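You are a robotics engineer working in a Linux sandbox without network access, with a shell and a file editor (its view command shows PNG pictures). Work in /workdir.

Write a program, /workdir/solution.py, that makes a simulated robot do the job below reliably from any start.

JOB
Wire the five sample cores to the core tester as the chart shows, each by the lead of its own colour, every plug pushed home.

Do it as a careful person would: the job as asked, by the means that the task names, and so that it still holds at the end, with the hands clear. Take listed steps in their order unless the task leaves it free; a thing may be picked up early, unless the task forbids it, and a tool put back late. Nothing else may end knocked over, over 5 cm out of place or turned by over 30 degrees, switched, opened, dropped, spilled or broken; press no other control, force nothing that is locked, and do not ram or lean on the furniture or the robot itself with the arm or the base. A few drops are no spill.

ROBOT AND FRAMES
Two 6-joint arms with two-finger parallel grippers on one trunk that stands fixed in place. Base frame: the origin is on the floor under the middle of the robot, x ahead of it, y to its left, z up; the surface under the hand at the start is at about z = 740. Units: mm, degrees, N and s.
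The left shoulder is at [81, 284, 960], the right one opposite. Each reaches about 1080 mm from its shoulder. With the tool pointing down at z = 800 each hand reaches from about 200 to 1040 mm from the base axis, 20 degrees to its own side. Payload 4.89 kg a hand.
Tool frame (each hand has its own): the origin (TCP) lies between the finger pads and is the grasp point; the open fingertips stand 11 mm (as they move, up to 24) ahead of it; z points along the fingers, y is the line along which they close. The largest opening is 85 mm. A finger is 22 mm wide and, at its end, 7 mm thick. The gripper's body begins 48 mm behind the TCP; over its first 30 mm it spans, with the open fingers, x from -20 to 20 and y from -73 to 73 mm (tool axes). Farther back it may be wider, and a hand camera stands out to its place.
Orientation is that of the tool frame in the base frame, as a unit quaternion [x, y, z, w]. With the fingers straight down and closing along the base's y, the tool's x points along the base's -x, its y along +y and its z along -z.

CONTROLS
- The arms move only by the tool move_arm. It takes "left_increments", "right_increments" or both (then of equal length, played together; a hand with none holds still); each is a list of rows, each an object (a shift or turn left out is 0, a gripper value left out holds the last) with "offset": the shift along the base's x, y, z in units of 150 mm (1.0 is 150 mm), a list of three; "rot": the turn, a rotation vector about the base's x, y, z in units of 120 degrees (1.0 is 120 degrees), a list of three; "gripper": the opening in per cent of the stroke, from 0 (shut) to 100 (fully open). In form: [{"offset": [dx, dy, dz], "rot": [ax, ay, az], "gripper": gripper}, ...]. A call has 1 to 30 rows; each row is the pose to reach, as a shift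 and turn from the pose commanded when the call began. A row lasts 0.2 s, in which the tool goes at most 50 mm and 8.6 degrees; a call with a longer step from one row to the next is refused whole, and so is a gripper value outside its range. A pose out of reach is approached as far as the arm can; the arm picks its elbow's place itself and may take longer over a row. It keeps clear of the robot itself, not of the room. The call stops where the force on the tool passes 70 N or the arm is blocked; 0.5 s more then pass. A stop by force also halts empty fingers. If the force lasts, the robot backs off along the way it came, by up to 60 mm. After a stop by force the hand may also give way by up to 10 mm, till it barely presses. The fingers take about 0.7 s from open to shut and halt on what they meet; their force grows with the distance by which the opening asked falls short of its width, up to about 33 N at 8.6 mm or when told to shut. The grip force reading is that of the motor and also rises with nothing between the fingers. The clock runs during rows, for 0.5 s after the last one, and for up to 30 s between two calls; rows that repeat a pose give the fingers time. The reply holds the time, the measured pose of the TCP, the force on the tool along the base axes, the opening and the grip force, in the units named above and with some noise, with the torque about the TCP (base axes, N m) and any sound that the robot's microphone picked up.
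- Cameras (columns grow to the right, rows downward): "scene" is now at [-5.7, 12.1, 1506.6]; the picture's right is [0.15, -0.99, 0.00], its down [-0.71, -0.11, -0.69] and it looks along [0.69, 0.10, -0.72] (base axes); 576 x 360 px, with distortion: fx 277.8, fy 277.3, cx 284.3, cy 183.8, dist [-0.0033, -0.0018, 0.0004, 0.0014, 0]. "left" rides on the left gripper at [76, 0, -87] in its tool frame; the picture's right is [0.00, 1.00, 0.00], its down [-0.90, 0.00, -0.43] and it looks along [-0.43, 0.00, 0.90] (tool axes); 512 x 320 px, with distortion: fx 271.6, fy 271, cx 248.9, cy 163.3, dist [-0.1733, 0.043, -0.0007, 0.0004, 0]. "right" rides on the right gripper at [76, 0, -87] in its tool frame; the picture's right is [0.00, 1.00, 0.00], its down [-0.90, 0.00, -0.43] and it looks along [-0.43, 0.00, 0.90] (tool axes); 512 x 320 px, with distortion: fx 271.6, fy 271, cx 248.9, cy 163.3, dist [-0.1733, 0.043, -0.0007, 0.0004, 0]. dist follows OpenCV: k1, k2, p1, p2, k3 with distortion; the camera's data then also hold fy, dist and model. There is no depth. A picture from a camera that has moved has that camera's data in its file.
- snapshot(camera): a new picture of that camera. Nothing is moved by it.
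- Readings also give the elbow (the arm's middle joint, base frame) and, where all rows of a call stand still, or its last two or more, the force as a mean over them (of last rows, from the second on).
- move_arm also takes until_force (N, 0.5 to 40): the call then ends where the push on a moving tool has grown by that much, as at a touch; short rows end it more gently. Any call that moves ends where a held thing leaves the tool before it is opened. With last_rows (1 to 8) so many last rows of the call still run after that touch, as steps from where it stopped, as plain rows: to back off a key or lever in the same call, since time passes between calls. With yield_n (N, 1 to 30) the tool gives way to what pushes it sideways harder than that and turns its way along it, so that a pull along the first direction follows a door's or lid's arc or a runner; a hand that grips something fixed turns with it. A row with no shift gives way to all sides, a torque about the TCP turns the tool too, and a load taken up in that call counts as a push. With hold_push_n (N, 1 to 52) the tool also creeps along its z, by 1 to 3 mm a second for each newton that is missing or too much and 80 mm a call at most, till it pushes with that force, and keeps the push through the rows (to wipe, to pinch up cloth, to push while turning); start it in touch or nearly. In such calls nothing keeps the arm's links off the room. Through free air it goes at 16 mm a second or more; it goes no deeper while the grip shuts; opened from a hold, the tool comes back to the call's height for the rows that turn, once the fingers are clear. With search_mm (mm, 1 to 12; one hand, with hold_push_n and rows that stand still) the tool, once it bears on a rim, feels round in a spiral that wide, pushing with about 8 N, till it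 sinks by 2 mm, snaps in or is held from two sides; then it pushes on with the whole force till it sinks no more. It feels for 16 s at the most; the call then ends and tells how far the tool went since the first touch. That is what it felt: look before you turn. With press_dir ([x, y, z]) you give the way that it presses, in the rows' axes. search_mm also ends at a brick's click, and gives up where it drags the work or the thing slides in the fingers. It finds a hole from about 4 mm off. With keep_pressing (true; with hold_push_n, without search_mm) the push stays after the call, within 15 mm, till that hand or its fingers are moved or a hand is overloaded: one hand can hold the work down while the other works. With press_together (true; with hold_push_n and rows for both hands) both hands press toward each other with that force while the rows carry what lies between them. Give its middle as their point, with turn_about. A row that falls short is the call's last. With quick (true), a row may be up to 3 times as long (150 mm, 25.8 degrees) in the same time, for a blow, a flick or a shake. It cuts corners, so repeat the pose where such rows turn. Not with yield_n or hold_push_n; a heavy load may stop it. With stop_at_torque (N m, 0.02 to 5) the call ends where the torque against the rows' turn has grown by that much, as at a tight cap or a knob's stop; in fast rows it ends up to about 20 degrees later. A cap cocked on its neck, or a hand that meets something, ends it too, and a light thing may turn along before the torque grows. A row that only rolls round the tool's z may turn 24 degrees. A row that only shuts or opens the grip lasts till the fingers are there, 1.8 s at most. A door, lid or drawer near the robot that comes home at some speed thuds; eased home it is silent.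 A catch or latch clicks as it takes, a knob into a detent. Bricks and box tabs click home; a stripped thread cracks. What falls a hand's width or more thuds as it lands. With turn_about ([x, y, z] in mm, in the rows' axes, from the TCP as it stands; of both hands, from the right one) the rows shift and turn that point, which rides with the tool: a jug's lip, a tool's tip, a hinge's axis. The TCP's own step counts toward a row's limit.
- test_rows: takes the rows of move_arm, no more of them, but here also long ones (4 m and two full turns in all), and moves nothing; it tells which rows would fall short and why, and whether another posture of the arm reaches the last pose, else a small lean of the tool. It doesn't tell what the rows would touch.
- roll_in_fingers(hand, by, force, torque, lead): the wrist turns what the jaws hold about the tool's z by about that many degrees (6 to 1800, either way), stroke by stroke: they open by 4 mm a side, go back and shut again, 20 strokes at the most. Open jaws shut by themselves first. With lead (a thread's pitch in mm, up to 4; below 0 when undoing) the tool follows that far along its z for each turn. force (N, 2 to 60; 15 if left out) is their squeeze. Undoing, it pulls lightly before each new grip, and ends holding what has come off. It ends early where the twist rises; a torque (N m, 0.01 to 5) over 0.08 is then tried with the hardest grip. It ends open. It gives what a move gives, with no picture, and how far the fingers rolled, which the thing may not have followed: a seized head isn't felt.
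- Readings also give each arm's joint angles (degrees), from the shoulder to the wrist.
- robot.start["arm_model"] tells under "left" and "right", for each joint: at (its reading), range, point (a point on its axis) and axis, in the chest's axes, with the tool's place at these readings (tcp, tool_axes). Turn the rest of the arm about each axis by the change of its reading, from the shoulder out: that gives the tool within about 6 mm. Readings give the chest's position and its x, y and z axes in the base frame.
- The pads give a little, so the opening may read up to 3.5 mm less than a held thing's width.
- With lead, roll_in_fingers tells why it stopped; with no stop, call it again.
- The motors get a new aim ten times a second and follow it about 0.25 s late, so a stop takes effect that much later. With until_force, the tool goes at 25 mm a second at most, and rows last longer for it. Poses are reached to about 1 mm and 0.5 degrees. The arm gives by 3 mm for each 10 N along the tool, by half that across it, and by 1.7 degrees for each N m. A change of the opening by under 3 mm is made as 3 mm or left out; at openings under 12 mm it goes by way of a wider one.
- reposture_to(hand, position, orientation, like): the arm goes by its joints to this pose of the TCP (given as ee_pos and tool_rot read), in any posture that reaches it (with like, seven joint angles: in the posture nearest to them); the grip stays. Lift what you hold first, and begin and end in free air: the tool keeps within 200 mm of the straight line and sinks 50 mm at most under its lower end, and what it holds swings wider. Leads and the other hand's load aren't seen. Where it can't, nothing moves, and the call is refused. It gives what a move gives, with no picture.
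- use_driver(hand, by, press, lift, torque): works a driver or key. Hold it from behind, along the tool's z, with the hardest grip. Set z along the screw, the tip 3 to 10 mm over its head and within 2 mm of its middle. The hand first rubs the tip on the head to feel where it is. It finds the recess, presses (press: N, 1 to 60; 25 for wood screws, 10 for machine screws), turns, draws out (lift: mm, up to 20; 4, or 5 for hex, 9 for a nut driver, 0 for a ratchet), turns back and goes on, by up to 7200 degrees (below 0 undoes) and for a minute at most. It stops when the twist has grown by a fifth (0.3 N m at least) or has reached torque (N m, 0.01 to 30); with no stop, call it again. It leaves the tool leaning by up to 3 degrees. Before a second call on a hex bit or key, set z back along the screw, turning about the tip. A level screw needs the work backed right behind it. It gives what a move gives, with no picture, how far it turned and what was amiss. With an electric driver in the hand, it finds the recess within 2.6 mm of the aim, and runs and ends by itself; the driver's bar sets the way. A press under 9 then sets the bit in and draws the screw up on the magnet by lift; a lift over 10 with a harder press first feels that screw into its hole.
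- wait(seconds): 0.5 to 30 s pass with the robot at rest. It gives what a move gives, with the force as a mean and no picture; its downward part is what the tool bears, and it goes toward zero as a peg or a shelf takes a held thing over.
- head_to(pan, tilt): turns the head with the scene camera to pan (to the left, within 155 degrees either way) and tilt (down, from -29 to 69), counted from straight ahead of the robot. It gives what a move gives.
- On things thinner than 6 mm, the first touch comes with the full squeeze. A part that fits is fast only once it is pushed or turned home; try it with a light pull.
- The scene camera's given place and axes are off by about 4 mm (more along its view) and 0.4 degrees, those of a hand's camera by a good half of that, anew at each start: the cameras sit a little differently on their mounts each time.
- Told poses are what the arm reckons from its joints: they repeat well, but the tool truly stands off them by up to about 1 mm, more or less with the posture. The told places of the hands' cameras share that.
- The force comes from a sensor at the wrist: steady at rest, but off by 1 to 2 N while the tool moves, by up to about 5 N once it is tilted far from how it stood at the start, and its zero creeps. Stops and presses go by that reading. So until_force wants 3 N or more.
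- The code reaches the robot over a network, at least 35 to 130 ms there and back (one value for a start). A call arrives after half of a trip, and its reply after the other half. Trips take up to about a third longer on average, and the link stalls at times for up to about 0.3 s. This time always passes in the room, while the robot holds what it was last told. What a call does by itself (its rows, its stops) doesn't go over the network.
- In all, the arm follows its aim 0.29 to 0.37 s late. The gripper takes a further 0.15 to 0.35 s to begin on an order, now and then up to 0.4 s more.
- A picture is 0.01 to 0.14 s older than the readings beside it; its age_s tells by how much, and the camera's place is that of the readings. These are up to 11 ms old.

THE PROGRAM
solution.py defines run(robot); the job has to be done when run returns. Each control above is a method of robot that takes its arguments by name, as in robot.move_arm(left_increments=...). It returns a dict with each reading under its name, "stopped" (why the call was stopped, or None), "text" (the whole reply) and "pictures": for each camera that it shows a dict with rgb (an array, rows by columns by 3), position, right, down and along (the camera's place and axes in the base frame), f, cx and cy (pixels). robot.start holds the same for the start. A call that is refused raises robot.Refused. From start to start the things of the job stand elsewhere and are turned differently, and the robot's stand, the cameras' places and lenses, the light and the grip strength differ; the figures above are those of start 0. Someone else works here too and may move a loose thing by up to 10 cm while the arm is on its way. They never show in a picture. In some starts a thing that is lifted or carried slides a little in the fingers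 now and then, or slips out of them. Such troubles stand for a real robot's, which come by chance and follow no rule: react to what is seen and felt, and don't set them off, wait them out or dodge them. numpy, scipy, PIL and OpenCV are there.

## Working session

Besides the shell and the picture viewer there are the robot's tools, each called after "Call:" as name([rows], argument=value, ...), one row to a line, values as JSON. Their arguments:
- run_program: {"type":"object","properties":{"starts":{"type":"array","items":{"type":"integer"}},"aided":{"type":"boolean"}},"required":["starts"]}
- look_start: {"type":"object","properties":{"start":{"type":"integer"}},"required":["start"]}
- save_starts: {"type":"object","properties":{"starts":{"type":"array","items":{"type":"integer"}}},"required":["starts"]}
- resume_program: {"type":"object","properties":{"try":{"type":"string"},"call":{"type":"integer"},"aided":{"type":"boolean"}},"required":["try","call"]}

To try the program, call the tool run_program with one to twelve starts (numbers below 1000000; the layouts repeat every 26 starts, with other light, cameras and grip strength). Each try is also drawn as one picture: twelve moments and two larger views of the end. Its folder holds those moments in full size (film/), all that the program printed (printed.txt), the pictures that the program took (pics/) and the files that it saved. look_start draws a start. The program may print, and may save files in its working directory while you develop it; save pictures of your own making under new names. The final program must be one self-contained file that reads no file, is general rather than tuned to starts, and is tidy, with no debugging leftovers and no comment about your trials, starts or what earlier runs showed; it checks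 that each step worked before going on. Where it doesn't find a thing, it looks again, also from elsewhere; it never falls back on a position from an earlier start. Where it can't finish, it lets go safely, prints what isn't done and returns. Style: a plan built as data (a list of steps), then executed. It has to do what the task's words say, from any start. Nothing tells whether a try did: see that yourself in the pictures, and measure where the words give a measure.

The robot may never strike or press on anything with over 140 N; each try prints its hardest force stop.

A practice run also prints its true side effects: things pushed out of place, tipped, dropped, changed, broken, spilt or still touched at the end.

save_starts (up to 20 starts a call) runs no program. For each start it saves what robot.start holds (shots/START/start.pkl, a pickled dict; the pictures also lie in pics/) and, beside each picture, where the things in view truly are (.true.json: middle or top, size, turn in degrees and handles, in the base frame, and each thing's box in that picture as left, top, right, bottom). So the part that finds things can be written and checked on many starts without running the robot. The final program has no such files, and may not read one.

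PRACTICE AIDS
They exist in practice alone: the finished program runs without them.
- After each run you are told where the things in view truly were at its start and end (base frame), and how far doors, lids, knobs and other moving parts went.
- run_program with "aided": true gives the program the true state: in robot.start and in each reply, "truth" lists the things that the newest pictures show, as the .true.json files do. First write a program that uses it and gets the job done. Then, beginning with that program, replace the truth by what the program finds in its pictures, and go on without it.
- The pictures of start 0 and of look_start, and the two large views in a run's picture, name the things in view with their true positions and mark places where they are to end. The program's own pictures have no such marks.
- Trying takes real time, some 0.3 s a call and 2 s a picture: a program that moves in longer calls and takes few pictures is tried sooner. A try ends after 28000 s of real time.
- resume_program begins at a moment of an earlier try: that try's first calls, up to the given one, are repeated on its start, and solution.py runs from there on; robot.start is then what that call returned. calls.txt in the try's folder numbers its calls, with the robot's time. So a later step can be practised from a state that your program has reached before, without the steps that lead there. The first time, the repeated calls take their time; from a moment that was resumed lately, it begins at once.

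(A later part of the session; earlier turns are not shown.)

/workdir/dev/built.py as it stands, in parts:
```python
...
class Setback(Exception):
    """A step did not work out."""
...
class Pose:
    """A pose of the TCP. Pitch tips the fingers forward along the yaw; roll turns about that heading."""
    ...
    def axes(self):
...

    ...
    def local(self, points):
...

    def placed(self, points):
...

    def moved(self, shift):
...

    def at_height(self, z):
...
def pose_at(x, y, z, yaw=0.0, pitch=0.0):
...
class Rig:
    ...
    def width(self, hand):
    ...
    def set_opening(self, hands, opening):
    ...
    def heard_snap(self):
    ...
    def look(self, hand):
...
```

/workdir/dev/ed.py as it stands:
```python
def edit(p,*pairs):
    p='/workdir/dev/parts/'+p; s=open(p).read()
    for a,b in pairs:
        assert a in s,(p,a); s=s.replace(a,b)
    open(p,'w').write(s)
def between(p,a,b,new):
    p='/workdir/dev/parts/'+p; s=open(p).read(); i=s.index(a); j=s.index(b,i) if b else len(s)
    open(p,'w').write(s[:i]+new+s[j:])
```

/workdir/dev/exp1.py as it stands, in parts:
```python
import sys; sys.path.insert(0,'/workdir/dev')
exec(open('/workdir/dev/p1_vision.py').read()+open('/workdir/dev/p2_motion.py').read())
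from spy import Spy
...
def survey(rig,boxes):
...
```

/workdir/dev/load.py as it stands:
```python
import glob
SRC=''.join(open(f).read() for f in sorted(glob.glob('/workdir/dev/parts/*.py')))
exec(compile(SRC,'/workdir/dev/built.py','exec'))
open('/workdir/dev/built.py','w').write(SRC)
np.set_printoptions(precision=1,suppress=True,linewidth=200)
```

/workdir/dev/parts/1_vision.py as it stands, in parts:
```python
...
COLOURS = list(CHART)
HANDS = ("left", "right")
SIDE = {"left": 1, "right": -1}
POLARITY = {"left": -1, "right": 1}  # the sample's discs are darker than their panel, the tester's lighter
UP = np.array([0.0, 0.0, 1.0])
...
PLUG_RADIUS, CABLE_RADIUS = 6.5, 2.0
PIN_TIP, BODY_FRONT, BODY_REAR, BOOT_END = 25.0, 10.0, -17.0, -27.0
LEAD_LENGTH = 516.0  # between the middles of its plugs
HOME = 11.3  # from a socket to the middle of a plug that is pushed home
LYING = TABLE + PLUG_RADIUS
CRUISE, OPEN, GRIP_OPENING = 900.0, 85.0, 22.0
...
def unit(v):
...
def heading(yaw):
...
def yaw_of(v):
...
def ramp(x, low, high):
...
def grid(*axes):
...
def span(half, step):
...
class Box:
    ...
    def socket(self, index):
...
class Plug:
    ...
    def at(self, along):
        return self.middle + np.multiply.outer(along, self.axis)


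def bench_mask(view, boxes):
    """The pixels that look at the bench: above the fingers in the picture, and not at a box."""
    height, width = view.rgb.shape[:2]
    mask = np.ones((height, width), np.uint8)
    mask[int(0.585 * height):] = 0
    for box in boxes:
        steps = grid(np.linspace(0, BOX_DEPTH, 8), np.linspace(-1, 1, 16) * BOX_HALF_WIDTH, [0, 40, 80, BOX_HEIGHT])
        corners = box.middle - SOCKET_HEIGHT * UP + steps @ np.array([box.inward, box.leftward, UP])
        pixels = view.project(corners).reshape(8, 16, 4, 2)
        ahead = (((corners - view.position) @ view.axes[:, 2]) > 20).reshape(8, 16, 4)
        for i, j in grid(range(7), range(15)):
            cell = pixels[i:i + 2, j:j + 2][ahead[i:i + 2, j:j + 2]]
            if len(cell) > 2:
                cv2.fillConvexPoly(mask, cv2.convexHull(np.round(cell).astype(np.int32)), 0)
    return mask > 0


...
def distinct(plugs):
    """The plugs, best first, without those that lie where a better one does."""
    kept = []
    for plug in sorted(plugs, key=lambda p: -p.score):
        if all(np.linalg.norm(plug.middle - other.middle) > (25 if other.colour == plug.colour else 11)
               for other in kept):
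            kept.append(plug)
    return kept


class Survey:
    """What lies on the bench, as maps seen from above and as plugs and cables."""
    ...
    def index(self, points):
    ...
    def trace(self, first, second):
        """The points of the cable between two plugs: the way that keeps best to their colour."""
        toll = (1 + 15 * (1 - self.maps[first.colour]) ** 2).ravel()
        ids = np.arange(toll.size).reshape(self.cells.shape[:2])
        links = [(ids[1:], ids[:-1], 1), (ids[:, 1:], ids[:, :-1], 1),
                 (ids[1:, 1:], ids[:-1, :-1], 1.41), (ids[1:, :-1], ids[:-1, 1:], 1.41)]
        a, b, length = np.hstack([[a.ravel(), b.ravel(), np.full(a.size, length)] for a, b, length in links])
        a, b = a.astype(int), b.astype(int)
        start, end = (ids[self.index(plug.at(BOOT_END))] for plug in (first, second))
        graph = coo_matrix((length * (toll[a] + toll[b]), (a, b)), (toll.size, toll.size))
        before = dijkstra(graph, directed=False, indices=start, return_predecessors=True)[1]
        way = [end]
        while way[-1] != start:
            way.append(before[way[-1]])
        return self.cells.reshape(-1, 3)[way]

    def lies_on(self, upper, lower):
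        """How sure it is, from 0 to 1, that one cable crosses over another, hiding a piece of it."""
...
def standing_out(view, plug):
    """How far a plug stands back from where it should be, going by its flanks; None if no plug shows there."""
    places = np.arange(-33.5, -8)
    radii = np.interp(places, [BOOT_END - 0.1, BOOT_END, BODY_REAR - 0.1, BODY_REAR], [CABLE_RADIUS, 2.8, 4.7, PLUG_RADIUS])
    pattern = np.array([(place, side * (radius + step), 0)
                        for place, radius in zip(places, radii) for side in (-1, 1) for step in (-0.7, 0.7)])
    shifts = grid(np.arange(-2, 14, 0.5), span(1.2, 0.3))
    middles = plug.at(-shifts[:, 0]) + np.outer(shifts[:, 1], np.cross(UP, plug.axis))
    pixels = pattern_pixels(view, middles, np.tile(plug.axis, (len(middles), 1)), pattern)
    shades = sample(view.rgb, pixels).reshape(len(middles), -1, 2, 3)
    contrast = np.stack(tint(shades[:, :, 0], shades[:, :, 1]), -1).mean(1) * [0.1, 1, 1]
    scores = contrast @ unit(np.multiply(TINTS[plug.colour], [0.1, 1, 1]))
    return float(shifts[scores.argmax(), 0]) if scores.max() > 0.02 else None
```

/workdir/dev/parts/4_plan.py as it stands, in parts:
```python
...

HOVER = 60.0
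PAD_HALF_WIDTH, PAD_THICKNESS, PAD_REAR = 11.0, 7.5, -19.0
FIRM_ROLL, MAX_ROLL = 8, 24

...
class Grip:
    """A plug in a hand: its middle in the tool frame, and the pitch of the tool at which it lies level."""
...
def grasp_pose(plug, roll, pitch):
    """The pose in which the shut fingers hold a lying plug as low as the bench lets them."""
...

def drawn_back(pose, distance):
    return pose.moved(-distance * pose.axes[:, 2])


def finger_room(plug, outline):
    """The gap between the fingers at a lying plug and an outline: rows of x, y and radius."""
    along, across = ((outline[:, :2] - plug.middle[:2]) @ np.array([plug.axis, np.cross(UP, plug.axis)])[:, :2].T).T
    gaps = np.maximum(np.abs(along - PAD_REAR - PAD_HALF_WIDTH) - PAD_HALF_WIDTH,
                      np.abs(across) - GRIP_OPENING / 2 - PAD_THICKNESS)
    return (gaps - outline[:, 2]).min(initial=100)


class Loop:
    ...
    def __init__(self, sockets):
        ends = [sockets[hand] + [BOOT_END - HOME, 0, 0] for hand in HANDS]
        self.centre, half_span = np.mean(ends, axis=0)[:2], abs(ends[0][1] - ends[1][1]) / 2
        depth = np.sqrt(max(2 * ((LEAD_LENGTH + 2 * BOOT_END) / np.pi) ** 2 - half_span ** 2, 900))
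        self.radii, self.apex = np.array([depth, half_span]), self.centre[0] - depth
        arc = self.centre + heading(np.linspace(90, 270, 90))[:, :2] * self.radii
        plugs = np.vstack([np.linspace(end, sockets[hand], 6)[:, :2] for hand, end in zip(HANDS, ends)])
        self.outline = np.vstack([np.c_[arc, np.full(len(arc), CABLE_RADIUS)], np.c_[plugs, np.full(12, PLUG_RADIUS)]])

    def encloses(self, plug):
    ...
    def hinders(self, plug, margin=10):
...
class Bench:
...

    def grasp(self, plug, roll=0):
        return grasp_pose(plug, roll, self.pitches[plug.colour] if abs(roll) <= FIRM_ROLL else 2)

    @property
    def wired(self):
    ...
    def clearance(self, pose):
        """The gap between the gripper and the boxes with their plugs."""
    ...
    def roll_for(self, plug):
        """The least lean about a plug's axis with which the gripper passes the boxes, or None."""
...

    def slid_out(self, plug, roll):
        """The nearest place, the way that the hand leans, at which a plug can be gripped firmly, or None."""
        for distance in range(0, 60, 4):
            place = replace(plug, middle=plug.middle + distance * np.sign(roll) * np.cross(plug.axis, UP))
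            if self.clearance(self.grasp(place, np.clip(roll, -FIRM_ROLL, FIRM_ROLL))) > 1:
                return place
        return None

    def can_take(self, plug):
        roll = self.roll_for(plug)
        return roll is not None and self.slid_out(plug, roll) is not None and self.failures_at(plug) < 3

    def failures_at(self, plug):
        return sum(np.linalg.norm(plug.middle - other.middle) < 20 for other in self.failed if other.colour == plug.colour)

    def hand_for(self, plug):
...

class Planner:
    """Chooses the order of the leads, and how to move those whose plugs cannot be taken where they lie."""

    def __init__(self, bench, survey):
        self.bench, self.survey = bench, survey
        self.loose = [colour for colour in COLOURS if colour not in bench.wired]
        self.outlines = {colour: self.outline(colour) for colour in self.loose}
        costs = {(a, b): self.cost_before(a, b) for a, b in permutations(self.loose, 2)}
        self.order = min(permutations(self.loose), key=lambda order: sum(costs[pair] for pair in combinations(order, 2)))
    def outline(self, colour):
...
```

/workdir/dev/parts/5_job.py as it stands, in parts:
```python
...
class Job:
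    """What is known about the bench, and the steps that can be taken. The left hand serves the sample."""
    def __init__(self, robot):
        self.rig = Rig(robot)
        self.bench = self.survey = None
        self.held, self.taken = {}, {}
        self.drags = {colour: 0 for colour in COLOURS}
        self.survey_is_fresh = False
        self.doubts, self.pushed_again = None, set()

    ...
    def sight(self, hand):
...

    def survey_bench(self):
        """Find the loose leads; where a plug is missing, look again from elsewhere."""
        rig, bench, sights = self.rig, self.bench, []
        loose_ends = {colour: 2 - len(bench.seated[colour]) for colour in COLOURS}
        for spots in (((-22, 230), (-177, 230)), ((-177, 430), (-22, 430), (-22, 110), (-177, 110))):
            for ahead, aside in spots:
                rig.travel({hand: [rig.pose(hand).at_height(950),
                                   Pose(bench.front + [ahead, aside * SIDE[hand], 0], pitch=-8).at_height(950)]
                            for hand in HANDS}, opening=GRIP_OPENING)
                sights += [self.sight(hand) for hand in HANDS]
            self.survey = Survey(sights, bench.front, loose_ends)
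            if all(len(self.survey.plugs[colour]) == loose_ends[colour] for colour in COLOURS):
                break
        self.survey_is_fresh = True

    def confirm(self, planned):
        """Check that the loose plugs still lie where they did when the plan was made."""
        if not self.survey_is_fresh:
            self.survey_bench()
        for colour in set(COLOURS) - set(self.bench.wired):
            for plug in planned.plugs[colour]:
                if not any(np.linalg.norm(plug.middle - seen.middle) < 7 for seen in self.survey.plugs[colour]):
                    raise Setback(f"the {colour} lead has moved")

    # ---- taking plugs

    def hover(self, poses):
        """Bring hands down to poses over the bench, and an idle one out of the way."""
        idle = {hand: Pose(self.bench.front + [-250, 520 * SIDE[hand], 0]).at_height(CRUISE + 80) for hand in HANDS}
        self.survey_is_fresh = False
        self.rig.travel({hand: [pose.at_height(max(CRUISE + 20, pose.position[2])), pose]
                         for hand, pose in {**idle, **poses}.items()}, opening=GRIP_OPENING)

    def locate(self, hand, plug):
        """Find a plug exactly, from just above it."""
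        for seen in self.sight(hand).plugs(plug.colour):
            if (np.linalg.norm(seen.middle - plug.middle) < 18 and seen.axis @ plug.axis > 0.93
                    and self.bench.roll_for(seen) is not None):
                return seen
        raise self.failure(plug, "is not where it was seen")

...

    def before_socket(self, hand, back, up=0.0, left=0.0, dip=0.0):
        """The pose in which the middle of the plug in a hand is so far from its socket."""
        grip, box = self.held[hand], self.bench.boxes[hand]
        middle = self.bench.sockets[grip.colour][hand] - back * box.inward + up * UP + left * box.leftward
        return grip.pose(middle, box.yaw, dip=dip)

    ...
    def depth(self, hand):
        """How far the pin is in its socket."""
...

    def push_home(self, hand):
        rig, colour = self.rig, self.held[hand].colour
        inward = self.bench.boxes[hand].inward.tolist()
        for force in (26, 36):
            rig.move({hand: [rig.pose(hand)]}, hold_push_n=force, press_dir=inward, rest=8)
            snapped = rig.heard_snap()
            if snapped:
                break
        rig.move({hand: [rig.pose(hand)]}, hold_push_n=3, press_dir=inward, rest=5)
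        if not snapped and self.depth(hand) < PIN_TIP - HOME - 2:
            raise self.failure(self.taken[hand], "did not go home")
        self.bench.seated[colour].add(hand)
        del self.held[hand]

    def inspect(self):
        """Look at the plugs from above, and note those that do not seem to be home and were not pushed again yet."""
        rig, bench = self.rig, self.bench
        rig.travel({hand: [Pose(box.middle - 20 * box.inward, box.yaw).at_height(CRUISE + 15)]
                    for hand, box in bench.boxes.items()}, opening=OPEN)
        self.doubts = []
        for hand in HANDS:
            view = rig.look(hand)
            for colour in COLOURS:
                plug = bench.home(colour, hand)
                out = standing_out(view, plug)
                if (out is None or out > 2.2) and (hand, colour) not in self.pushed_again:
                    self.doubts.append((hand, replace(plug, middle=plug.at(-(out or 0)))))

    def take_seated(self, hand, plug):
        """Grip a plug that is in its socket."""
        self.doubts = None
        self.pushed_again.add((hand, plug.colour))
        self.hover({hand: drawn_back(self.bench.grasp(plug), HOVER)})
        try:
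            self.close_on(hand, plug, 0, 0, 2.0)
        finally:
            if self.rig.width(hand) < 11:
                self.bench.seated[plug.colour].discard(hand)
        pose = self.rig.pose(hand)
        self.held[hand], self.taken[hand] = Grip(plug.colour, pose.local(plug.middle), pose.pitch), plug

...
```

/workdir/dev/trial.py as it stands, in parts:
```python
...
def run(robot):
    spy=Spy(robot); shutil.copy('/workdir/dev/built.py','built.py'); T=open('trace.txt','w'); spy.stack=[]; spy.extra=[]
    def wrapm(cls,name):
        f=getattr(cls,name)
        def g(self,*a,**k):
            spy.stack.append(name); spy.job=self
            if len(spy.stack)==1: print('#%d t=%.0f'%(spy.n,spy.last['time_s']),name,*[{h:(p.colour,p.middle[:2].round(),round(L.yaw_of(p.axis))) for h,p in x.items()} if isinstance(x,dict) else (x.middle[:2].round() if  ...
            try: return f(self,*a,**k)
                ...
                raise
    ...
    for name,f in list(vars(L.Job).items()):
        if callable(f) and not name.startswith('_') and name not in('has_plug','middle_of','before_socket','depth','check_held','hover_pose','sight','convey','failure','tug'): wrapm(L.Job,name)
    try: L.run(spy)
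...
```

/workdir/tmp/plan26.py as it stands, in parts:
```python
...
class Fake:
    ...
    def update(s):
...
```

View /workdir/tmp/a.png

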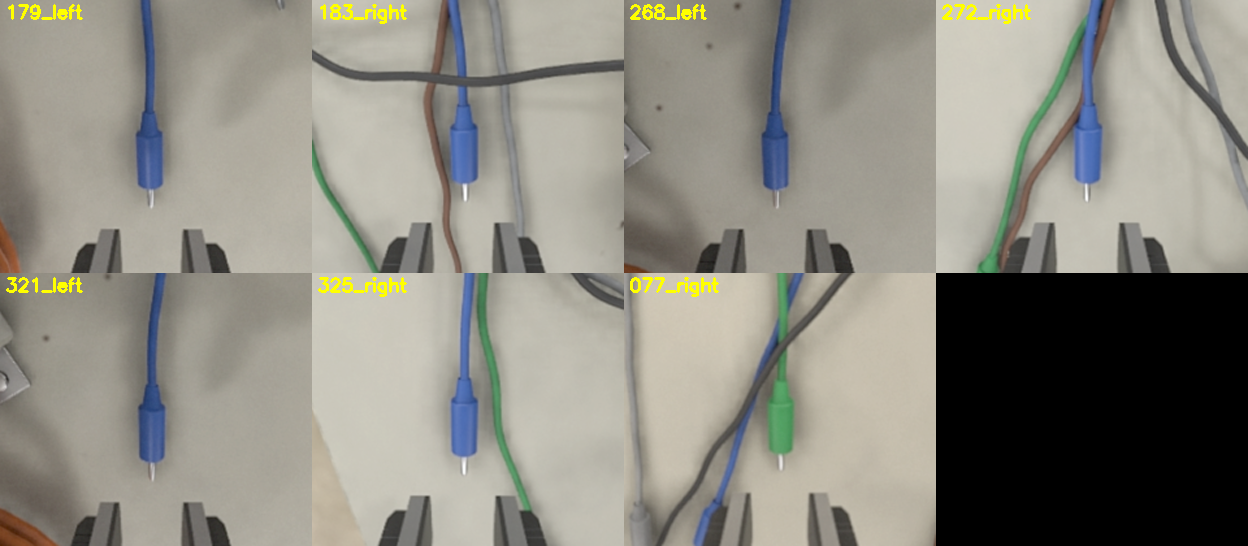

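```bash
cd /workdir; cp -r dev/parts tmp/parts_013; python - <<'E'
import sys; sys.path.insert(0,'/workdir/dev')
from ed import *
edit('4_plan.py',('''    def grasp(self, plug, roll=0):
        return grasp_pose(plug, roll, self.pitches[plug.colour] if abs(roll) <= FIRM_ROLL else 2)
''','''    def grasp(self, plug, roll=0, raised=0.0):
        pitch = self.pitches[plug.colour] if abs(roll) <= FIRM_ROLL and not raised else FLAT_PITCH
        return grasp_pose(plug, roll, pitch).moved(raised * UP)
'''),("FIRM_ROLL, MAX_ROLL = 8, 24","FIRM_ROLL, MAX_ROLL, FLAT_PITCH = 8, 24, 2.0"),
("@ np.array([plug.axis, np.cross(UP, plug.axis)])[:, :2].T).T","@ np.array([plug.axis, plug.leftward])[:, :2].T).T"))
edit('1_vision.py',('''        return self.middle + np.multiply.outer(along, self.axis)
''','''        return self.middle + np.multiply.outer(along, self.axis)

    @property
    def leftward(self):
        return np.cross(UP, self.axis)
'''),("np.outer(shifts[:, 1], np.cross(UP, plug.axis))","np.outer(shifts[:, 1], plug.leftward)"))
between('4_plan.py','    def slid_out','    def failures_at','''    def firm_spot(self, plug, roll, partner, clutter):
        """A place near a plug, not farther from its partner, where it can be gripped firmly; or None."""
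        places = [replace(plug, middle=plug.at(along) + left * plug.leftward)
                  for along, left in grid(np.arange(-16, 20, 4), span(64, 4))]
        slack = max(distance(plug, partner), LEAD_LENGTH - 12) + 2
        places = [place for place in places if distance(place, partner) < slack]
        places.sort(key=lambda place: distance(place, plug) + 100 * ramp(-finger_room(place, clutter), -8, -1))
        roll = np.clip(roll, -FIRM_ROLL, FIRM_ROLL)
        return next((place for place in places if self.clearance(self.grasp(place, roll)) > 1), None)

''')
edit('4_plan.py',('''        return sum(np.linalg.norm(plug.middle - other.middle) < 20 for other in self.failed if other.colour == plug.colour)
''','''        return sum(distance(plug, other) < 15 for other in self.failed if other.colour == plug.colour)
'''))
edit('1_vision.py',('''def bench_mask(''','''def distance(plug, other):
    return np.linalg.norm(plug.middle - other.middle)


def bench_mask('''),('''        if all(np.linalg.norm(plug.middle - other.middle) > (25 if other.colour == plug.colour else 11)
               for other in kept):''','''        if all(distance(plug, other) > (25 if other.colour == plug.colour else 11) for other in kept):'''))
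between('4_plan.py','class Planner',None,'''Move = namedtuple("Move", "cost handle place afresh")
NOTHING = np.empty((0, 3))


class Planner:
    """Chooses the order of the leads, and how to move those whose plugs cannot be taken where they lie."""

    def __init__(self, bench, survey):
        self.bench, self.survey = bench, survey
        self.loose = [colour for colour in COLOURS if colour not in bench.wired]
        self.bodies, self.outlines = {}, {}
        for colour in self.loose:
            spines = [plug.at(np.linspace(BOOT_END + 6, BODY_FRONT, 8)) for plug in survey.plugs[colour]]
            self.bodies[colour] = outline_of(np.vstack([NOTHING, *spines]), PLUG_RADIUS)
            self.outlines[colour] = np.vstack([self.bodies[colour],
                                               outline_of(survey.cables.get(colour, NOTHING), CABLE_RADIUS)])
        costs = {pair: self.cost_before(*pair) for pair in permutations(self.loose, 2)}
        self.order = min(permutations(self.loose), key=lambda order: sum(map(costs.get, combinations(order, 2))))

    def clutter(self, colour):
        """The outline of all leads but one."""
        return np.vstack([NOTHING, *(self.outlines[other] for other in self.loose if other != colour),
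                          *(self.bench.loops[other].outline for other in self.bench.wired)])

    def blocks(self, other, plug):
        """Whether a loose lead keeps the fingers from a plug. Upright fingers can stay above a mere cable."""
        upright = self.bench.roll_for(plug) in range(-UPRIGHT_ROLL, UPRIGHT_ROLL + 1)
        return finger_room(plug, (self.bodies if upright else self.outlines)[other]) < 1

    def cost_before(self, first, later):
        """What speaks against wiring one lead before another."""
        plugs, loops = self.survey.plugs, self.bench.loops
        reach = max([plug.middle[0] for plug in plugs[later]], default=0)
        return (6 * self.survey.lies_on(later, first)
                + sum(2 * self.blocks(later, plug) + 0.5 * (finger_room(plug, self.outlines[later]) < 1)
                      + 2 * self.bench.failures_at(plug) for plug in plugs[first])
                + 2.5 * any(loops[first].hinders(plug) for plug in plugs[later])
                + 1.0 * ramp(reach - loops[first].apex, 0, 150) + 2 * ramp(reach - self.bench.front[0], -110, -60)
                + 1.5 * ramp(loops[first].apex - loops[later].apex, 0, 120))

    def surroundings(self, colour):
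        """The loops that will be there when it is a lead's turn, and the leads that will still be loose."""
        turn = self.order.index(colour)
        return [self.bench.loops[other] for other in (*self.bench.wired, *self.order[:turn])], self.order[turn + 1:]

    def is_possible(self, colour):
        """Whether the hands can get at both plugs of a lead at once."""
        bench, plugs = self.bench, self.survey.plugs[colour]
        return len(plugs) == 2 and abs(plugs[0].middle[1] - plugs[1].middle[1]) > 330 and all(
            bench.failures_at(plug) < 3 and bench.roll_for(plug) is not None
            and bench.firm_spot(plug, bench.roll_for(plug), partner, NOTHING) for plug, partner in permutations(plugs))

    def is_ready(self, colour):
        """Whether nothing will be in the way of a lead's plugs when it is its turn."""
        loops, loose = self.surroundings(colour)
        return self.is_possible(colour) and not any(
            self.bench.failures_at(plug) or any(loop.hinders(plug) for loop in loops)
            or any(self.blocks(other, plug) for other in loose) for plug in self.survey.plugs[colour])

    def handle_cost(self, plug):
        """How hard it is to take a plug now, if only to move its lead."""
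        bench, roll = self.bench, self.bench.roll_for(plug)
        if roll is None or bench.failures_at(plug) >= 3:
            return np.inf
        return (1.5 * ramp(abs(roll), FIRM_ROLL, MAX_ROLL) + 1.0 * (finger_room(plug, self.clutter(plug.colour)) < 1)
                + 7 * any(self.blocks(other, plug) for other in self.loose if other != plug.colour)
                + 4 * any(bench.loops[other].hinders(plug, 5) for other in bench.wired) + 4 * bench.failures_at(plug))

    def place_cost(self, plug):
        """How bad a place is for a plug to lie in until its turn."""
        loops, loose = self.surroundings(plug.colour)
        ahead, aside, _ = plug.middle - self.bench.front
        gap = self.bench.clearance(self.bench.grasp(plug))
        return (ramp(-gap, -8, 5) + 6 * ramp(-gap, 18, 36)
                + sum((1 if other in loose else 0.5) * weight * ramp(-finger_room(plug, outlines[other]), -12, -1)
                      for outlines, weight in ((self.bodies, 5), (self.outlines, 1.5))
                      for other in self.loose if other != plug.colour)
                + sum(6 * max(loop.encloses(plug), ramp(-finger_room(plug, loop.outline), -25, -10)) for loop in loops)
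                + 6 * self.bench.failures_at(plug) + 8 * ramp(-ahead, 265, 300) + 8 * ramp(abs(aside), 470, 560))

    def drags(self, handle, follower):
        """The ways to drag a lead by one plug; the other one follows along the cable's track."""
        cable = self.survey.cables[handle.colour] + (PLUG_RADIUS - CABLE_RADIUS) * UP
        cable = cable if follower is self.survey.plugs[handle.colour][0] else cable[::-1]
        track = np.vstack([follower.at(np.arange(0, BOOT_END, -2)), cable])
        taut = np.clip(distance(handle, follower), LEAD_LENGTH - 15, LEAD_LENGTH)
        for middle in (self.bench.front + grid(np.arange(-280, -30, 12), span(520, 13), [0])) * [1, 1, 0] + LYING * UP:
            lengths = np.linalg.norm(track - middle, axis=1)
            pulled, travel = int(np.argmax(lengths <= taut)), np.linalg.norm(middle - handle.middle)
            if travel < 15 or not LEAD_LENGTH - 25 < lengths[pulled] <= taut or pulled > min(100, len(track) - 14):
                continue
            place = Plug(handle.colour, middle, unit(middle - track[pulled]))
            trailing = Plug(handle.colour, track[pulled], unit(track[pulled] - track[pulled + 13]))
            yield Move(self.place_cost(place) + self.place_cost(trailing) + travel / 100
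                       + 5 * ramp(-abs(place.axis[1]), -0.9, -0.7), handle, place, False)

    def lanes(self, handle, hand):
        """The ways to lift a lead off the bench by one plug and lay it out afresh, toward the other hand's side."""
        axis = heading(-90 * SIDE[hand])
        for ahead, beyond in grid(np.arange(-265, -150, 12), np.arange(80, 220, 15)):
            place = Plug(handle.colour, [self.bench.front[0] + ahead, 0, LYING] + beyond * axis, axis)
            trailing = Plug(handle.colour, place.at(10 - LEAD_LENGTH), -axis)
            yield Move(self.place_cost(place) + self.place_cost(trailing) + 6, handle, place, True)

    def best_move(self, colour):
        """The best way to get a lead's plugs to better places, or None."""
        plugs, moves = self.survey.plugs[colour], []
        for handle in plugs:
            ways = list(self.lanes(handle, self.bench.hand_for(handle)))
            ways += [way for other in plugs if other is not handle for way in self.drags(handle, other)]
            move = cheapest(ways)
            moves.append(move._replace(cost=move.cost + self.handle_cost(handle)))
        return cheapest(moves)


def cheapest(moves):
    return min((move for move in moves if np.isfinite(move.cost)), key=lambda move: move.cost, default=None)
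''')
edit('4_plan.py',("FIRM_ROLL, MAX_ROLL, FLAT_PITCH = 8, 24, 2.0","UPRIGHT_ROLL, FIRM_ROLL, MAX_ROLL, FLAT_PITCH = 4, 8, 24, 2.0"),
('def finger_room(plug, outline):\n    """The gap between the fingers at a lying plug and an outline: rows of x, y and radius."""',
 'def outline_of(points, radius):\n    """Rows of x, y and radius."""\n    return np.c_[points[:, :2], np.full(len(points), radius)]\n\n\ndef finger_room(plug, outline):\n    """The gap between the fingers at a lying plug and an outline."""'),
("""        plugs = np.vstack([np.linspace(end, sockets[hand], 6)[:, :2] for hand, end in zip(HANDS, ends)])
        self.outline = np.vstack([np.c_[arc, np.full(len(arc), CABLE_RADIUS)], np.c_[plugs, np.full(12, PLUG_RADIUS)]])
""","""        plugs = np.vstack([np.linspace(end, sockets[hand], 6) for hand, end in zip(HANDS, ends)])
        self.outline = np.vstack([outline_of(arc, CABLE_RADIUS), outline_of(plugs, PLUG_RADIUS)])
"""))
edit('1_vision.py',('''        way = [end]
        while way[-1] != start:
            way.append(before[way[-1]])
        return self.cells.reshape(-1, 3)[way]''','''        way = [end]
        while way[-1] != start:
            way.append(before[way[-1]])
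        return self.cells.reshape(-1, 3)[way[::-1]]'''),("The points of the cable between two plugs: the way","The points of the cable from one plug to the other: the way"))
E
cat tmp/plan26.py
```

```text
import sys,pickle,time,json; sys.path.insert(0,'dev')
from load import *; from spy import plugs_of
CAL=pickle.load(open('tmp/cal.pkl','rb'))
def ys_of(s):
    if s<12: return CAL[s][1]['left'].middle[1]
    v=View.of(pickle.load(open(f'shots/{s}/start.pkl','rb'))['pictures']['scene']); best=None
    for y in (94.5,144.5,194.5,244.5,294.5):
        q=sample(v.rgb,v.project(grid([900,930],[y-269-100,y-269+100,y-269-125,y-269+125],[852]))); o=(q[:,0]-q[:,2])/(q.sum(1)+1)
        sc=o[[0,1,4,5]].sum()-o[[2,3,6,7]].sum()
        if best is None or sc>best[0]: best=(sc,y)
    return best[1]
STACK=['blue','brown','green','black','grey']
class Fake:
    def __init__(s,plugs):
        s.plugs=plugs; s.stack=list(STACK); s.update()
    def update(s):
        s.cables={}
        for c,(a,b) in s.plugs.items():
            t=np.linspace(0,1,200)[:,None]; A,B=a.at(BOOT_END),b.at(BOOT_END); s.cables[c]=(1-t)**3*A+3*t*(1-t)**2*(A-120*a.axis)+3*t*t*(1-t)*(B-120*b.axis)+t**3*B
    def lies_on(s,u,l): return float(cdist(s.cables[u],s.cables[l]).min()<3 and s.stack.index(u)>s.stack.index(l))
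for s in range(26):
    T=plugs_of(json.load(open(f'shots/{s}/pics/000_scene.true.json'))); ys=ys_of(s)
    bench=Bench({'left':Box(np.array([874.5,ys,785]),0),'right':Box(np.array([874.5,ys-269,785]),0)},{c:i for i,c in enumerate(STACK)})
    P={c:[Plug(c,t[1]*[1,1,0]+LYING*UP,heading(t[2]),1) for t in T if t[0]==c] for c in COLOURS}
    if any(len(v)!=2 for v in P.values()): print(s,'incomplete'); continue
    sv=Fake(P); out=[]; t0=time.time()
    for it in range(6):
        pl=Planner(bench,sv); bad=[c for c in pl.order if not pl.is_ready(c)]
        if not bad: break
        c=bad[0]; d=pl.best_drag(c)
        if d is None: out.append(c+' STUCK'); break
        plug,place=d; o=pl.partner(plug); L=np.linalg.norm(place.middle-o.middle); pull=max(0,L-516)
        out.append(f"{c}-{bench.hand_for(plug)[0]} r{bench.roll_for(plug):.0f} {(place.middle-plug.middle)[:2].round().astype(int)}")
        P[c]=[place,Plug(c,o.middle+pull*place.axis,unit(o.axis-pull/40*place.axis))]; sv.update()
    viol=[(a,b) for a,b in combinations(pl.order,2) if sv.lies_on(b,a)]
    print(s,' '.join(c[:4] for c in pl.order),out,'VIOL' if viol else '',viol or '','%.1f'%(time.time()-t0))
```

```bash
cd /workdir; python - <<'E'
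import sys; sys.path.insert(0,'/workdir/dev')
from ed import *
edit('4_plan.py',("def drawn_back(pose, distance):\n    return pose.moved(-distance * pose.axes[:, 2])","def drawn_back(pose, length):\n    return pose.moved(-length * pose.axes[:, 2])"),
("    def can_take","    def can_take") if False else ("HOVER = 60.0","HOVER, OVER_CABLE = 60.0, 3.7"))
between('5_job.py','    def survey_bench','    def before_socket','''    def survey_bench(self):
        """Find the loose leads. Where a plug is missing, look again from elsewhere, and into its sockets."""
        rig, bench, sights = self.rig, self.bench, []
        for spots in (((-22, 230), (-177, 230)), ((-177, 430), (-22, 430), (-22, 110), (-177, 110))):
            for ahead, aside in spots:
                poses = {hand: Pose(bench.front + [ahead, aside * SIDE[hand], 0], pitch=-8) for hand in HANDS}
                rig.travel({hand: [rig.pose(hand).at_height(950), pose.at_height(950)] for hand, pose in poses.items()},
                           opening=GRIP_OPENING)
                sights += [self.sight(hand) for hand in HANDS]
            self.survey = Survey(sights, bench.front, {colour: 2 - len(bench.seated[colour]) for colour in COLOURS})
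            missing = [colour for colour in COLOURS if len(self.survey.plugs[colour]) + len(bench.seated[colour]) < 2]
            if not missing:
                break
        else:
            for (colour, hand), out in self.look_at_sockets().items():
                if colour in missing and out is not None:
                    bench.seated[colour].add(hand)
        self.survey_is_fresh = True

    def confirm(self, planned):
        """Check that the loose plugs still lie where they did when the plan was made."""
        if not self.survey_is_fresh:
            self.survey_bench()
        for colour in COLOURS:
            if colour not in self.bench.wired and not all(
                    any(distance(plug, seen) < 7 for seen in self.survey.plugs[colour]) for plug in planned.plugs[colour]):
                raise Setback(f"the {colour} lead has moved")

    def look_at_sockets(self):
        """For each colour and hand, how far the plug stands out of its socket, or None where none is seen."""
        rig, bench = self.rig, self.bench
        rig.travel({hand: [Pose(box.middle - 20 * box.inward, box.yaw).at_height(CRUISE + 15)]
                    for hand, box in bench.boxes.items()}, opening=OPEN)
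        views = {hand: rig.look(hand) for hand in HANDS}
        return {(colour, hand): standing_out(views[hand], bench.home(colour, hand))
                for colour in COLOURS for hand in HANDS}

    def inspect(self):
        """Note the plugs that do not seem to be home and have not been pushed a second time."""
        self.doubts = {end: out or 0.0 for end, out in self.look_at_sockets().items()
                       if (out is None or out > 2.2) and end not in self.pushed_again}

    # ---- taking plugs

    def hover(self, poses):
        """Bring hands down to poses over the bench, and an idle one out of the way."""
        idle = {hand: Pose(self.bench.front + [-250, 540 * SIDE[hand], 0]).at_height(CRUISE + 80) for hand in HANDS}
        self.survey_is_fresh = False
        self.rig.travel({hand: [pose.at_height(max(CRUISE + 20, pose.position[2])), pose]
                         for hand, pose in {**idle, **poses}.items()}, opening=GRIP_OPENING)

    def viewpoint(self, plug):
        """A pose just over a plug, and a little ahead so that the fingers do not hide it."""
        pose = drawn_back(self.bench.grasp(plug, self.bench.roll_for(plug)), HOVER)
        return next((ahead for ahead in (pose.moved(step * plug.axis) for step in (22, 14))
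                     if self.bench.clearance(ahead) > 0), pose)

    def locate(self, hand, plug):
        for seen in self.sight(hand).plugs(plug.colour):
            if distance(seen, plug) < 20 and seen.axis @ plug.axis > 0.9 and self.bench.roll_for(seen) is not None:
                return seen
        raise self.failure(plug, "is not where it was seen")

    def failure(self, plug, reason):
        """Note the place where a plug could not be taken well."""
        self.bench.failed.append(plug)
        return Setback(f"the {plug.colour} plug {reason}")

    def close_on(self, hand, plug, roll=0, raised=0.0, tolerance=2.0):
        """Reach down over a plug and shut the fingers; returns how far above the bench's limit they stayed."""
        rig, pose = self.rig, self.bench.grasp(plug, roll, raised)
        spread = (GRIP_OPENING / 2 - PLUG_RADIUS) * np.sin(np.radians(abs(roll)))
        rig.move({hand: [pose.moved(spread * UP)]}, until_force=4)
        short = max(rig.pose(hand).position[2] - pose.position[2] - spread, 0)
        if raised + short > tolerance:
            raise self.failure(plug, "has something in the way beside it")
        settle = short if short > 1.2 else -0.04 * abs(roll)
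        rig.move({hand: [pose.moved(settle * UP)]}, opening=0, rest=3)
        if not self.has_plug(hand):
            raise self.failure(plug, f"is not held alone: the fingers shut to {rig.width(hand):.0f} mm")
        return raised + short

    def has_plug(self, hand):
        return 11 < self.rig.width(hand) < 14.3

    def note_grip(self, hand, plug):
        pose = self.rig.pose(hand)
        self.held[hand], self.taken[hand] = Grip(plug.colour, pose.local(plug.middle), pose.pitch), plug

    def pick_up(self, plugs):
        """Grip one plug of a lead as well as can be, or both of them firmly."""
        bench, plugs = self.bench, dict(plugs)
        self.hover({hand: self.viewpoint(plug) for hand, plug in plugs.items()})
        for hand in sorted(plugs, key=lambda hand: -abs(bench.roll_for(plugs[hand]))):
            plug = self.locate(hand, plugs[hand])
            roll, clutter = bench.roll_for(plug), Planner(bench, self.survey).clutter(plug.colour)
            upright = abs(roll) <= UPRIGHT_ROLL
            raised = OVER_CABLE if upright and finger_room(plug, clutter) < 1 else 0.0
            self.rig.travel({hand: [drawn_back(bench.grasp(plug, roll, raised), HOVER - 5)]})
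            raised = self.close_on(hand, plug, roll, raised, OVER_CABLE + 1.5 if upright else 2.0)
            if len(plugs) == 2 and (raised > 2 or abs(roll) > FIRM_ROLL):
                place = bench.firm_spot(plug, roll, plugs[OTHER[hand]], clutter if upright else NOTHING)
                if place is None:
                    raise self.failure(plug, "has no room beside it")
                self.regrip(hand, plug, place, roll, 12 if upright else 1)
                plug = place
            plugs[hand] = plug
        for hand, plug in plugs.items():
            self.note_grip(hand, plug)

    def regrip(self, hand, plug, place, roll, lift):
        """Shift a plug that is held only by its upper half to a place with room, and grip it anew."""
        rig, start = self.rig, self.rig.pose(hand)
        end = start.moved(place.middle - plug.middle)
        rig.travel({hand: [start.moved(lift * UP), end.moved(lift * UP), end.moved(UP)]}, stride=8)
        if not self.has_plug(hand):
            raise self.failure(plug, "slipped while it was shifted")
        rig.set_opening([hand], GRIP_OPENING)
        roll = np.clip(roll, -FIRM_ROLL, FIRM_ROLL)
        rig.travel({hand: [self.bench.grasp(place, roll).moved(2 * UP)]})
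        self.close_on(hand, place, roll)

    def take_seated(self, colour, hand, out):
        """Grip a plug that stands so far out of its socket."""
        home = self.bench.home(colour, hand)
        plug = replace(home, middle=home.at(-out))
        self.doubts = None
        self.pushed_again.add((colour, hand))
        self.hover({hand: drawn_back(self.bench.grasp(plug), HOVER)})
        try:
            self.close_on(hand, plug, tolerance=3.0)
        finally:
            if self.rig.width(hand) < 14.3:
                self.bench.seated[colour].discard(hand)
        self.note_grip(hand, plug)

    # ---- moving plugs

    def middle_of(self, hand):
        return self.rig.pose(hand).placed(self.held[hand].middle)

    def check_held(self):
        for hand, grip in self.held.items():
            if not self.has_plug(hand):
                raise Setback(f"the {grip.colour} plug slipped out of the {hand} hand")

    def convey(self, paths, **options):
        """Move hands with their plugs, which have to stay in the fingers."""
        self.rig.travel(paths, **options)
        self.check_held()

    def tug(self, paths, force=7):
        """Move the plugs as far as their lead follows easily; returns whether they got there."""
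        stopped = self.rig.move(paths, until_force=force)
        self.check_held()
        return not stopped

    def lift(self, height):
        """Raise the plugs, giving the cable a little slack."""
        poses = {hand: self.rig.pose(hand) for hand in self.held}
        self.convey({hand: [drawn_back(pose, height).moved(-4 * heading(pose.yaw))] for hand, pose in poses.items()},
                    stride=15)

    def pull_out(self):
        poses = {hand: self.rig.pose(hand) for hand in self.held}
        self.convey({hand: [pose.moved(-30 * heading(pose.yaw))] for hand, pose in poses.items()}, stride=3)

    def above(self, hand, place, height=25):
        return self.held[hand].pose(place.middle + height * UP, yaw_of(place.axis), self.bench.roll_for(place) or 0)

    def drag_to(self, hand, place):
        """Take one plug to a place over the bench; its lead follows."""
        self.moves[place.colour] += 1
        self.tug({hand: [self.above(hand, place)]}, 8)

    def lay_afresh(self, hand, place):
        """Lift a lead by one plug until it hangs free, and lay it out toward a place."""
        self.moves[place.colour] += 1
        grip, foot = self.held[hand], place.at(10 - LEAD_LENGTH)
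        arc = [grip.pose(foot + 475 * (np.cos(a) * place.axis + np.sin(a) * UP), yaw_of(place.axis))
               for a in np.radians(np.arange(80, 5, -12))]
        start, top = self.rig.pose(hand), arc[0].moved(30 * UP)
        clear = replace(start, position=(start.position + top.position) / 2, roll=0.0)
        if not self.tug({hand: [clear, top]}, 10):
            raise self.failure(self.taken[hand], "is held back by its lead")
        self.convey({hand: arc}, stride=15)
        self.tug({hand: [self.above(hand, place)]}, 8)

    def put_down(self):
        for hand in self.held:
            pose = self.rig.pose(hand)
            self.rig.move({hand: [pose.moved((LYING + 0.5 - self.middle_of(hand)[2]) * UP)]}, until_force=4)
        self.let_go()

    def let_go(self):
        """Open the fingers and take the hands up and away."""
        rig = self.rig
        low = [hand for hand in HANDS if hand in self.held or rig.pose(hand).position[2] < CRUISE - 20]
        self.held = {}
        self.withdraw(low)

    def withdraw(self, hands):
        if hands:
            self.rig.set_opening(hands, GRIP_OPENING)
            backs = {hand: drawn_back(self.rig.pose(hand), HOVER) for hand in hands}
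            self.rig.move({hand: [pose, pose.at_height(max(CRUISE, pose.position[2]))] for hand, pose in backs.items()},
                          stride=25)

    def draw_clear(self):
        """Stretch a lead along the boxes, draw it out from under the wired ones and raise it over them."""
        bench = self.bench
        middles = np.array([self.middle_of(hand) for hand in HANDS])
        centre = middles.mean(0) * [1, 1, 0] + (LYING + 55) * UP
        centre[0] = min(centre[0], bench.front[0] - 90)
        apex = min([bench.loops[colour].apex for colour in bench.wired], default=np.inf)
        stations = [centre]
        if middles[:, 0].max() > apex - 20:
            stations.append(np.array([max(min(centre[0], apex - 60), bench.front[0] - 285), *centre[1:]]))
        paths = {hand: [grip.pose(station + [0, SIDE[hand] * (LEAD_LENGTH / 2 - 9), 0], 90 * SIDE[hand])
                        for station in stations] for hand, grip in self.held.items()}
        if self.tug(paths):
            self.tug({hand: [paths[hand][-1].moved(40 * UP), self.before_socket(hand, 220, 125)] for hand in HANDS})

''')
between('5_job.py','    def push_home',None,'''    def push_home(self, hand):
        """Push until the plug snaps in, then ease off."""
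        rig, inward = self.rig, self.bench.boxes[hand].inward.tolist()
        for force in (26, 36):
            rig.move({hand: [rig.pose(hand)]}, hold_push_n=force, press_dir=inward, rest=8)
            snapped = rig.heard_snap()
            if snapped:
                break
        rig.move({hand: [rig.pose(hand)]}, hold_push_n=3, press_dir=inward, rest=5)
        if not snapped and self.depth(hand) < PIN_TIP - HOME - 2:
            raise self.failure(self.taken[hand], "did not go home")

    def leave_seated(self):
        for hand, grip in self.held.items():
            self.bench.seated[grip.colour].add(hand)
        self.bench.failed.clear()
        self.let_go()

    # ---- ending and starting over

    def recover(self):
        """After a setback: lay whatever is still in hand back on the bench, and bring the hands up."""
        rig = self.rig
        empty = [hand for hand in self.held if not self.has_plug(hand)]
        self.held = {hand: grip for hand, grip in self.held.items() if hand not in empty}
        self.withdraw(empty)
        if self.held:
            poses = {hand: rig.pose(hand) for hand in self.held}
            backs = {hand: pose.moved(-25 * heading(pose.yaw)) for hand, pose in poses.items()}
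            rig.move({hand: [back] for hand, back in backs.items()}, stride=4)
            places = {hand: self.resting_place(hand) for hand in self.held}
            rig.move({hand: [backs[hand].at_height(max(backs[hand].position[2], 850)), self.above(hand, place, 85),
                             self.above(hand, place)] for hand, place in places.items()}, until_force=15)
            self.put_down()
        self.let_go()

    def resting_place(self, hand):
        """Where a plug was picked up; for one that came out of a socket, the bench beside the boxes."""
        plug = self.taken[hand]
        beside = self.bench.front * [1, 1, 0] + [-190, 330 * SIDE[hand], LYING]
        return plug if plug.middle[2] < LYING + 5 else Plug(plug.colour, beside, heading(90 * SIDE[hand]))

    def park(self):
        self.rig.move({hand: [self.rig.pose(hand).at_height(1000), pose_at(620, 40 + 330 * SIDE[hand], 1020)]
                       for hand in HANDS})


# ---------------------------------------------------------------- the plan

PROBES = [(0, 0), (0, 0), (2.8, 0), (-2.8, 0), (0, 2.5), (0, -2.5), (5.6, 0), (-5.6, 0)]
MAX_PLANS, PATIENCE, MAX_MOVES = 45, 3, 7
Step = namedtuple("Step", "action arguments", defaults=[()])


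def wiring_steps(job, colour):
    plugs = sorted(job.survey.plugs[colour], key=lambda plug: -plug.middle[1])
    return [Step(job.confirm, (job.survey,)),
            Step(job.pick_up, (dict(zip(HANDS, plugs)),)),
            Step(job.lift, (40,)),
            Step(job.draw_clear),
            Step(job.measure_grips),
            Step(job.line_up),
            *[Step(action, (hand,)) for action in (job.feel_for_socket, job.push_home) for hand in HANDS],
            Step(job.leave_seated)]


def moving_steps(job, move):
    hand = job.bench.hand_for(move.handle)
    return [Step(job.pick_up, ({hand: move.handle},)),
            Step(job.lift, (25,)),
            Step(job.lay_afresh if move.afresh else job.drag_to, (hand, move.place)),
            Step(job.put_down)]


def unplugging_steps(job, planner, colour, hand):
    move = cheapest(planner.lanes(job.bench.home(colour, hand), hand))
    return [Step(job.take_seated, (colour, hand, 0.0)),
            Step(job.pull_out),
            Step(job.lift, (60,)),
            Step(job.lay_afresh, (hand, move.place)),
            Step(job.put_down)]


def pressing_steps(job, colour, hand, out):
    return [Step(job.take_seated, (colour, hand, out)), Step(job.push_home, (hand,)), Step(job.leave_seated)]


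def make_plan(job):
    """The steps that can be planned from what is known now; none when there is nothing more to do."""
    bench = job.bench
    if bench is None:
        return [Step(job.measure_boxes)]
    if len(bench.wired) == len(COLOURS):
        if job.doubts is None:
            return [Step(job.inspect)]
        return [step for end, out in job.doubts.items() for step in pressing_steps(job, *end, out)]
    if not job.survey_is_fresh:
        return [Step(job.survey_bench)]
    planner = Planner(bench, job.survey)
    for colour in planner.order:
        if bench.seated[colour] and job.moves[colour] < MAX_MOVES:
            return unplugging_steps(job, planner, colour, *bench.seated[colour])
    for colour in planner.order:
        limit = PATIENCE if planner.is_possible(colour) else MAX_MOVES
        move = not planner.is_ready(colour) and job.moves[colour] < limit and planner.best_move(colour)
        if move:
            return moving_steps(job, move)
    return [step for colour in planner.order if planner.is_possible(colour) for step in wiring_steps(job, colour)]


def run(robot):
    job = Job(robot)
    for _ in range(MAX_PLANS):
        plan = make_plan(job)
        if not plan:
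            break
        try:
            for step in plan:
                step.action(*step.arguments)
        except (Setback, robot.Refused) as setback:
            print(f"{step.action.__name__}: {setback}")
            job.recover()
    job.park()
    missing = [colour for colour in COLOURS if job.bench is None or colour not in job.bench.wired]
    print(f"Not wired: {', '.join(missing)}." if missing else "All five cores are wired.")
''')
edit('5_job.py',("self.drags = {colour: 0 for colour in COLOURS}","self.moves = {colour: 0 for colour in COLOURS}"))
edit('1_vision.py',('SIDE = {"left": 1, "right": -1}\n','SIDE, OTHER = {"left": 1, "right": -1}, {"left": "right", "right": "left"}\n'))
s=open('/workdir/dev/trial.py').read()
s=s.replace("'hover_pose'","'viewpoint','above','resting_place','note_grip'")
open('/workdir/dev/trial.py','w').write(s)
s=open('/workdir/tmp/plan26.py').read()
a=s.index("        c=bad[0]"); b=s.index("    viol=")
s=s[:a]+'''        c=bad[0]; d=pl.best_move(c)
        if d is None: out.append(c+' STUCK'); break
        plug,place=d.handle,d.place; o=[p for p in P[c] if p is not plug][0]; L=np.linalg.norm(place.middle-o.middle); pull=max(0,L-516)
        out.append(f"{c}-{bench.hand_for(plug)[0]} r{bench.roll_for(plug):.0f} {(place.middle-plug.middle)[:2].round().astype(int)} {d.cost:.1f}{' AFRESH' if d.afresh else ''}")
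        ax=unit(plug.middle-o.middle)
        P[c]=[place,Plug(c,place.at(-506),-place.axis) if d.afresh else Plug(c,o.middle+pull*ax,unit(o.axis-pull/40*ax))]; sv.update()
'''+s[b:]
s=s.replace("+t**3*B","+t**3*B-4.5*UP")
open('/workdir/tmp/plan26.py','w').write(s)
E
sed -n '/def before_socket/,/def push_home/p' dev/parts/5_job.py | head -5; python tmp/plan26.py
```

```text
    def before_socket(self, hand, back, up=0.0, left=0.0, dip=0.0):
        """The pose in which the middle of the plug in a hand is so far from its socket."""
        grip, box = self.held[hand], self.bench.boxes[hand]
        middle = self.bench.sockets[grip.colour][hand] - back * box.inward + up * UP + left * box.leftward
        return grip.pose(middle, box.yaw, dip=dip)
0 blac brow blue grey gree []   0.1
1 blac gree blue brow grey ['blue-r r0 [-18 -80] 2.1']   1.4
2 blac blue brow grey gree []   0.2
3 grey blac brow gree blue ['grey-r r0 [ -4 -64] 1.5']   0.8
4 blac blue brow grey gree []   0.2
5 blac grey brow blue gree ['green-l r0 [-192 -451] 6.0 AFRESH']   1.2
6 brow blac grey blue gree ['black-l r0 [ 0 60] 0.9', 'grey-l r0 [-4 68] 0.7']   1.8
7 blac brow grey gree blue ['black-r r0 [ -42 -131] 2.4', 'brown-l r0 [-16  13] 0.2']   2.2
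8 blac grey blue gree brow []   0.2
9 blac brow blue grey gree ['black-r r0 [-14   6] 2.7', 'black-r r0 [   0 -195] 2.5', 'grey-l r0 [-26   1] 2.0']   3.2
10 blac brow grey gree blue []   0.2
11 blac blue brow grey gree ['black-r r0 [   4 -126] 3.8', 'black-r r0 [-12 -13] 2.7', 'black-r r0 [-12 -13] 2.7', 'black-r r0 [-12 -13] 2.7', 'black-r r0 [-12 -13] 2.7', 'black-r r0 [-12 -13] 2.7']   4.9
12 grey blac brow gree blue []   0.2
13 blac blue grey brow gree []   0.2
14 blac gree brow grey blue ['brown-l r0 [-76  28] 0.8']   1.2
15 blac brow blue grey gree ['grey-l r0 [-26  13] 1.3']   1.2
16 blac gree grey brow blue []   0.1
17 blac blue grey brow gree []   0.1
18 blac brow blue grey gree ['black-r r10 [-20 -20] 11.0', 'black-r r0 [-12 -13] 2.7', 'black-r r0 [-12 -13] 2.7', 'black-r r0 [-12  13] 2.7', 'black-r r0 [-12  13] 2.7', 'black-r r0 [ 12 -13] 2.7']   5.9
19 gree blac brow grey blue ['black-r r4 [-34 -37] 3.0']   1.4
20 blac brow blue grey gree ['black-r r0 [-20 -12] 2.7', 'black-r r0 [-12 -13] 2.7', 'black-r r0 [-12 -13] 2.7', 'black-r r0 [-12 -13] 2.7', 'black-r r0 [-12 -13] 2.7', 'black-r r0 [-12 -13] 2.6']   5.5
21 blac brow grey blue gree []   0.2
22 blue blac grey gree brow []   0.2
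23 blue blac brow grey gree []   0.2
24 blac blue brow grey gree []   0.2
25 blac blue brow grey gree []   0.2
```

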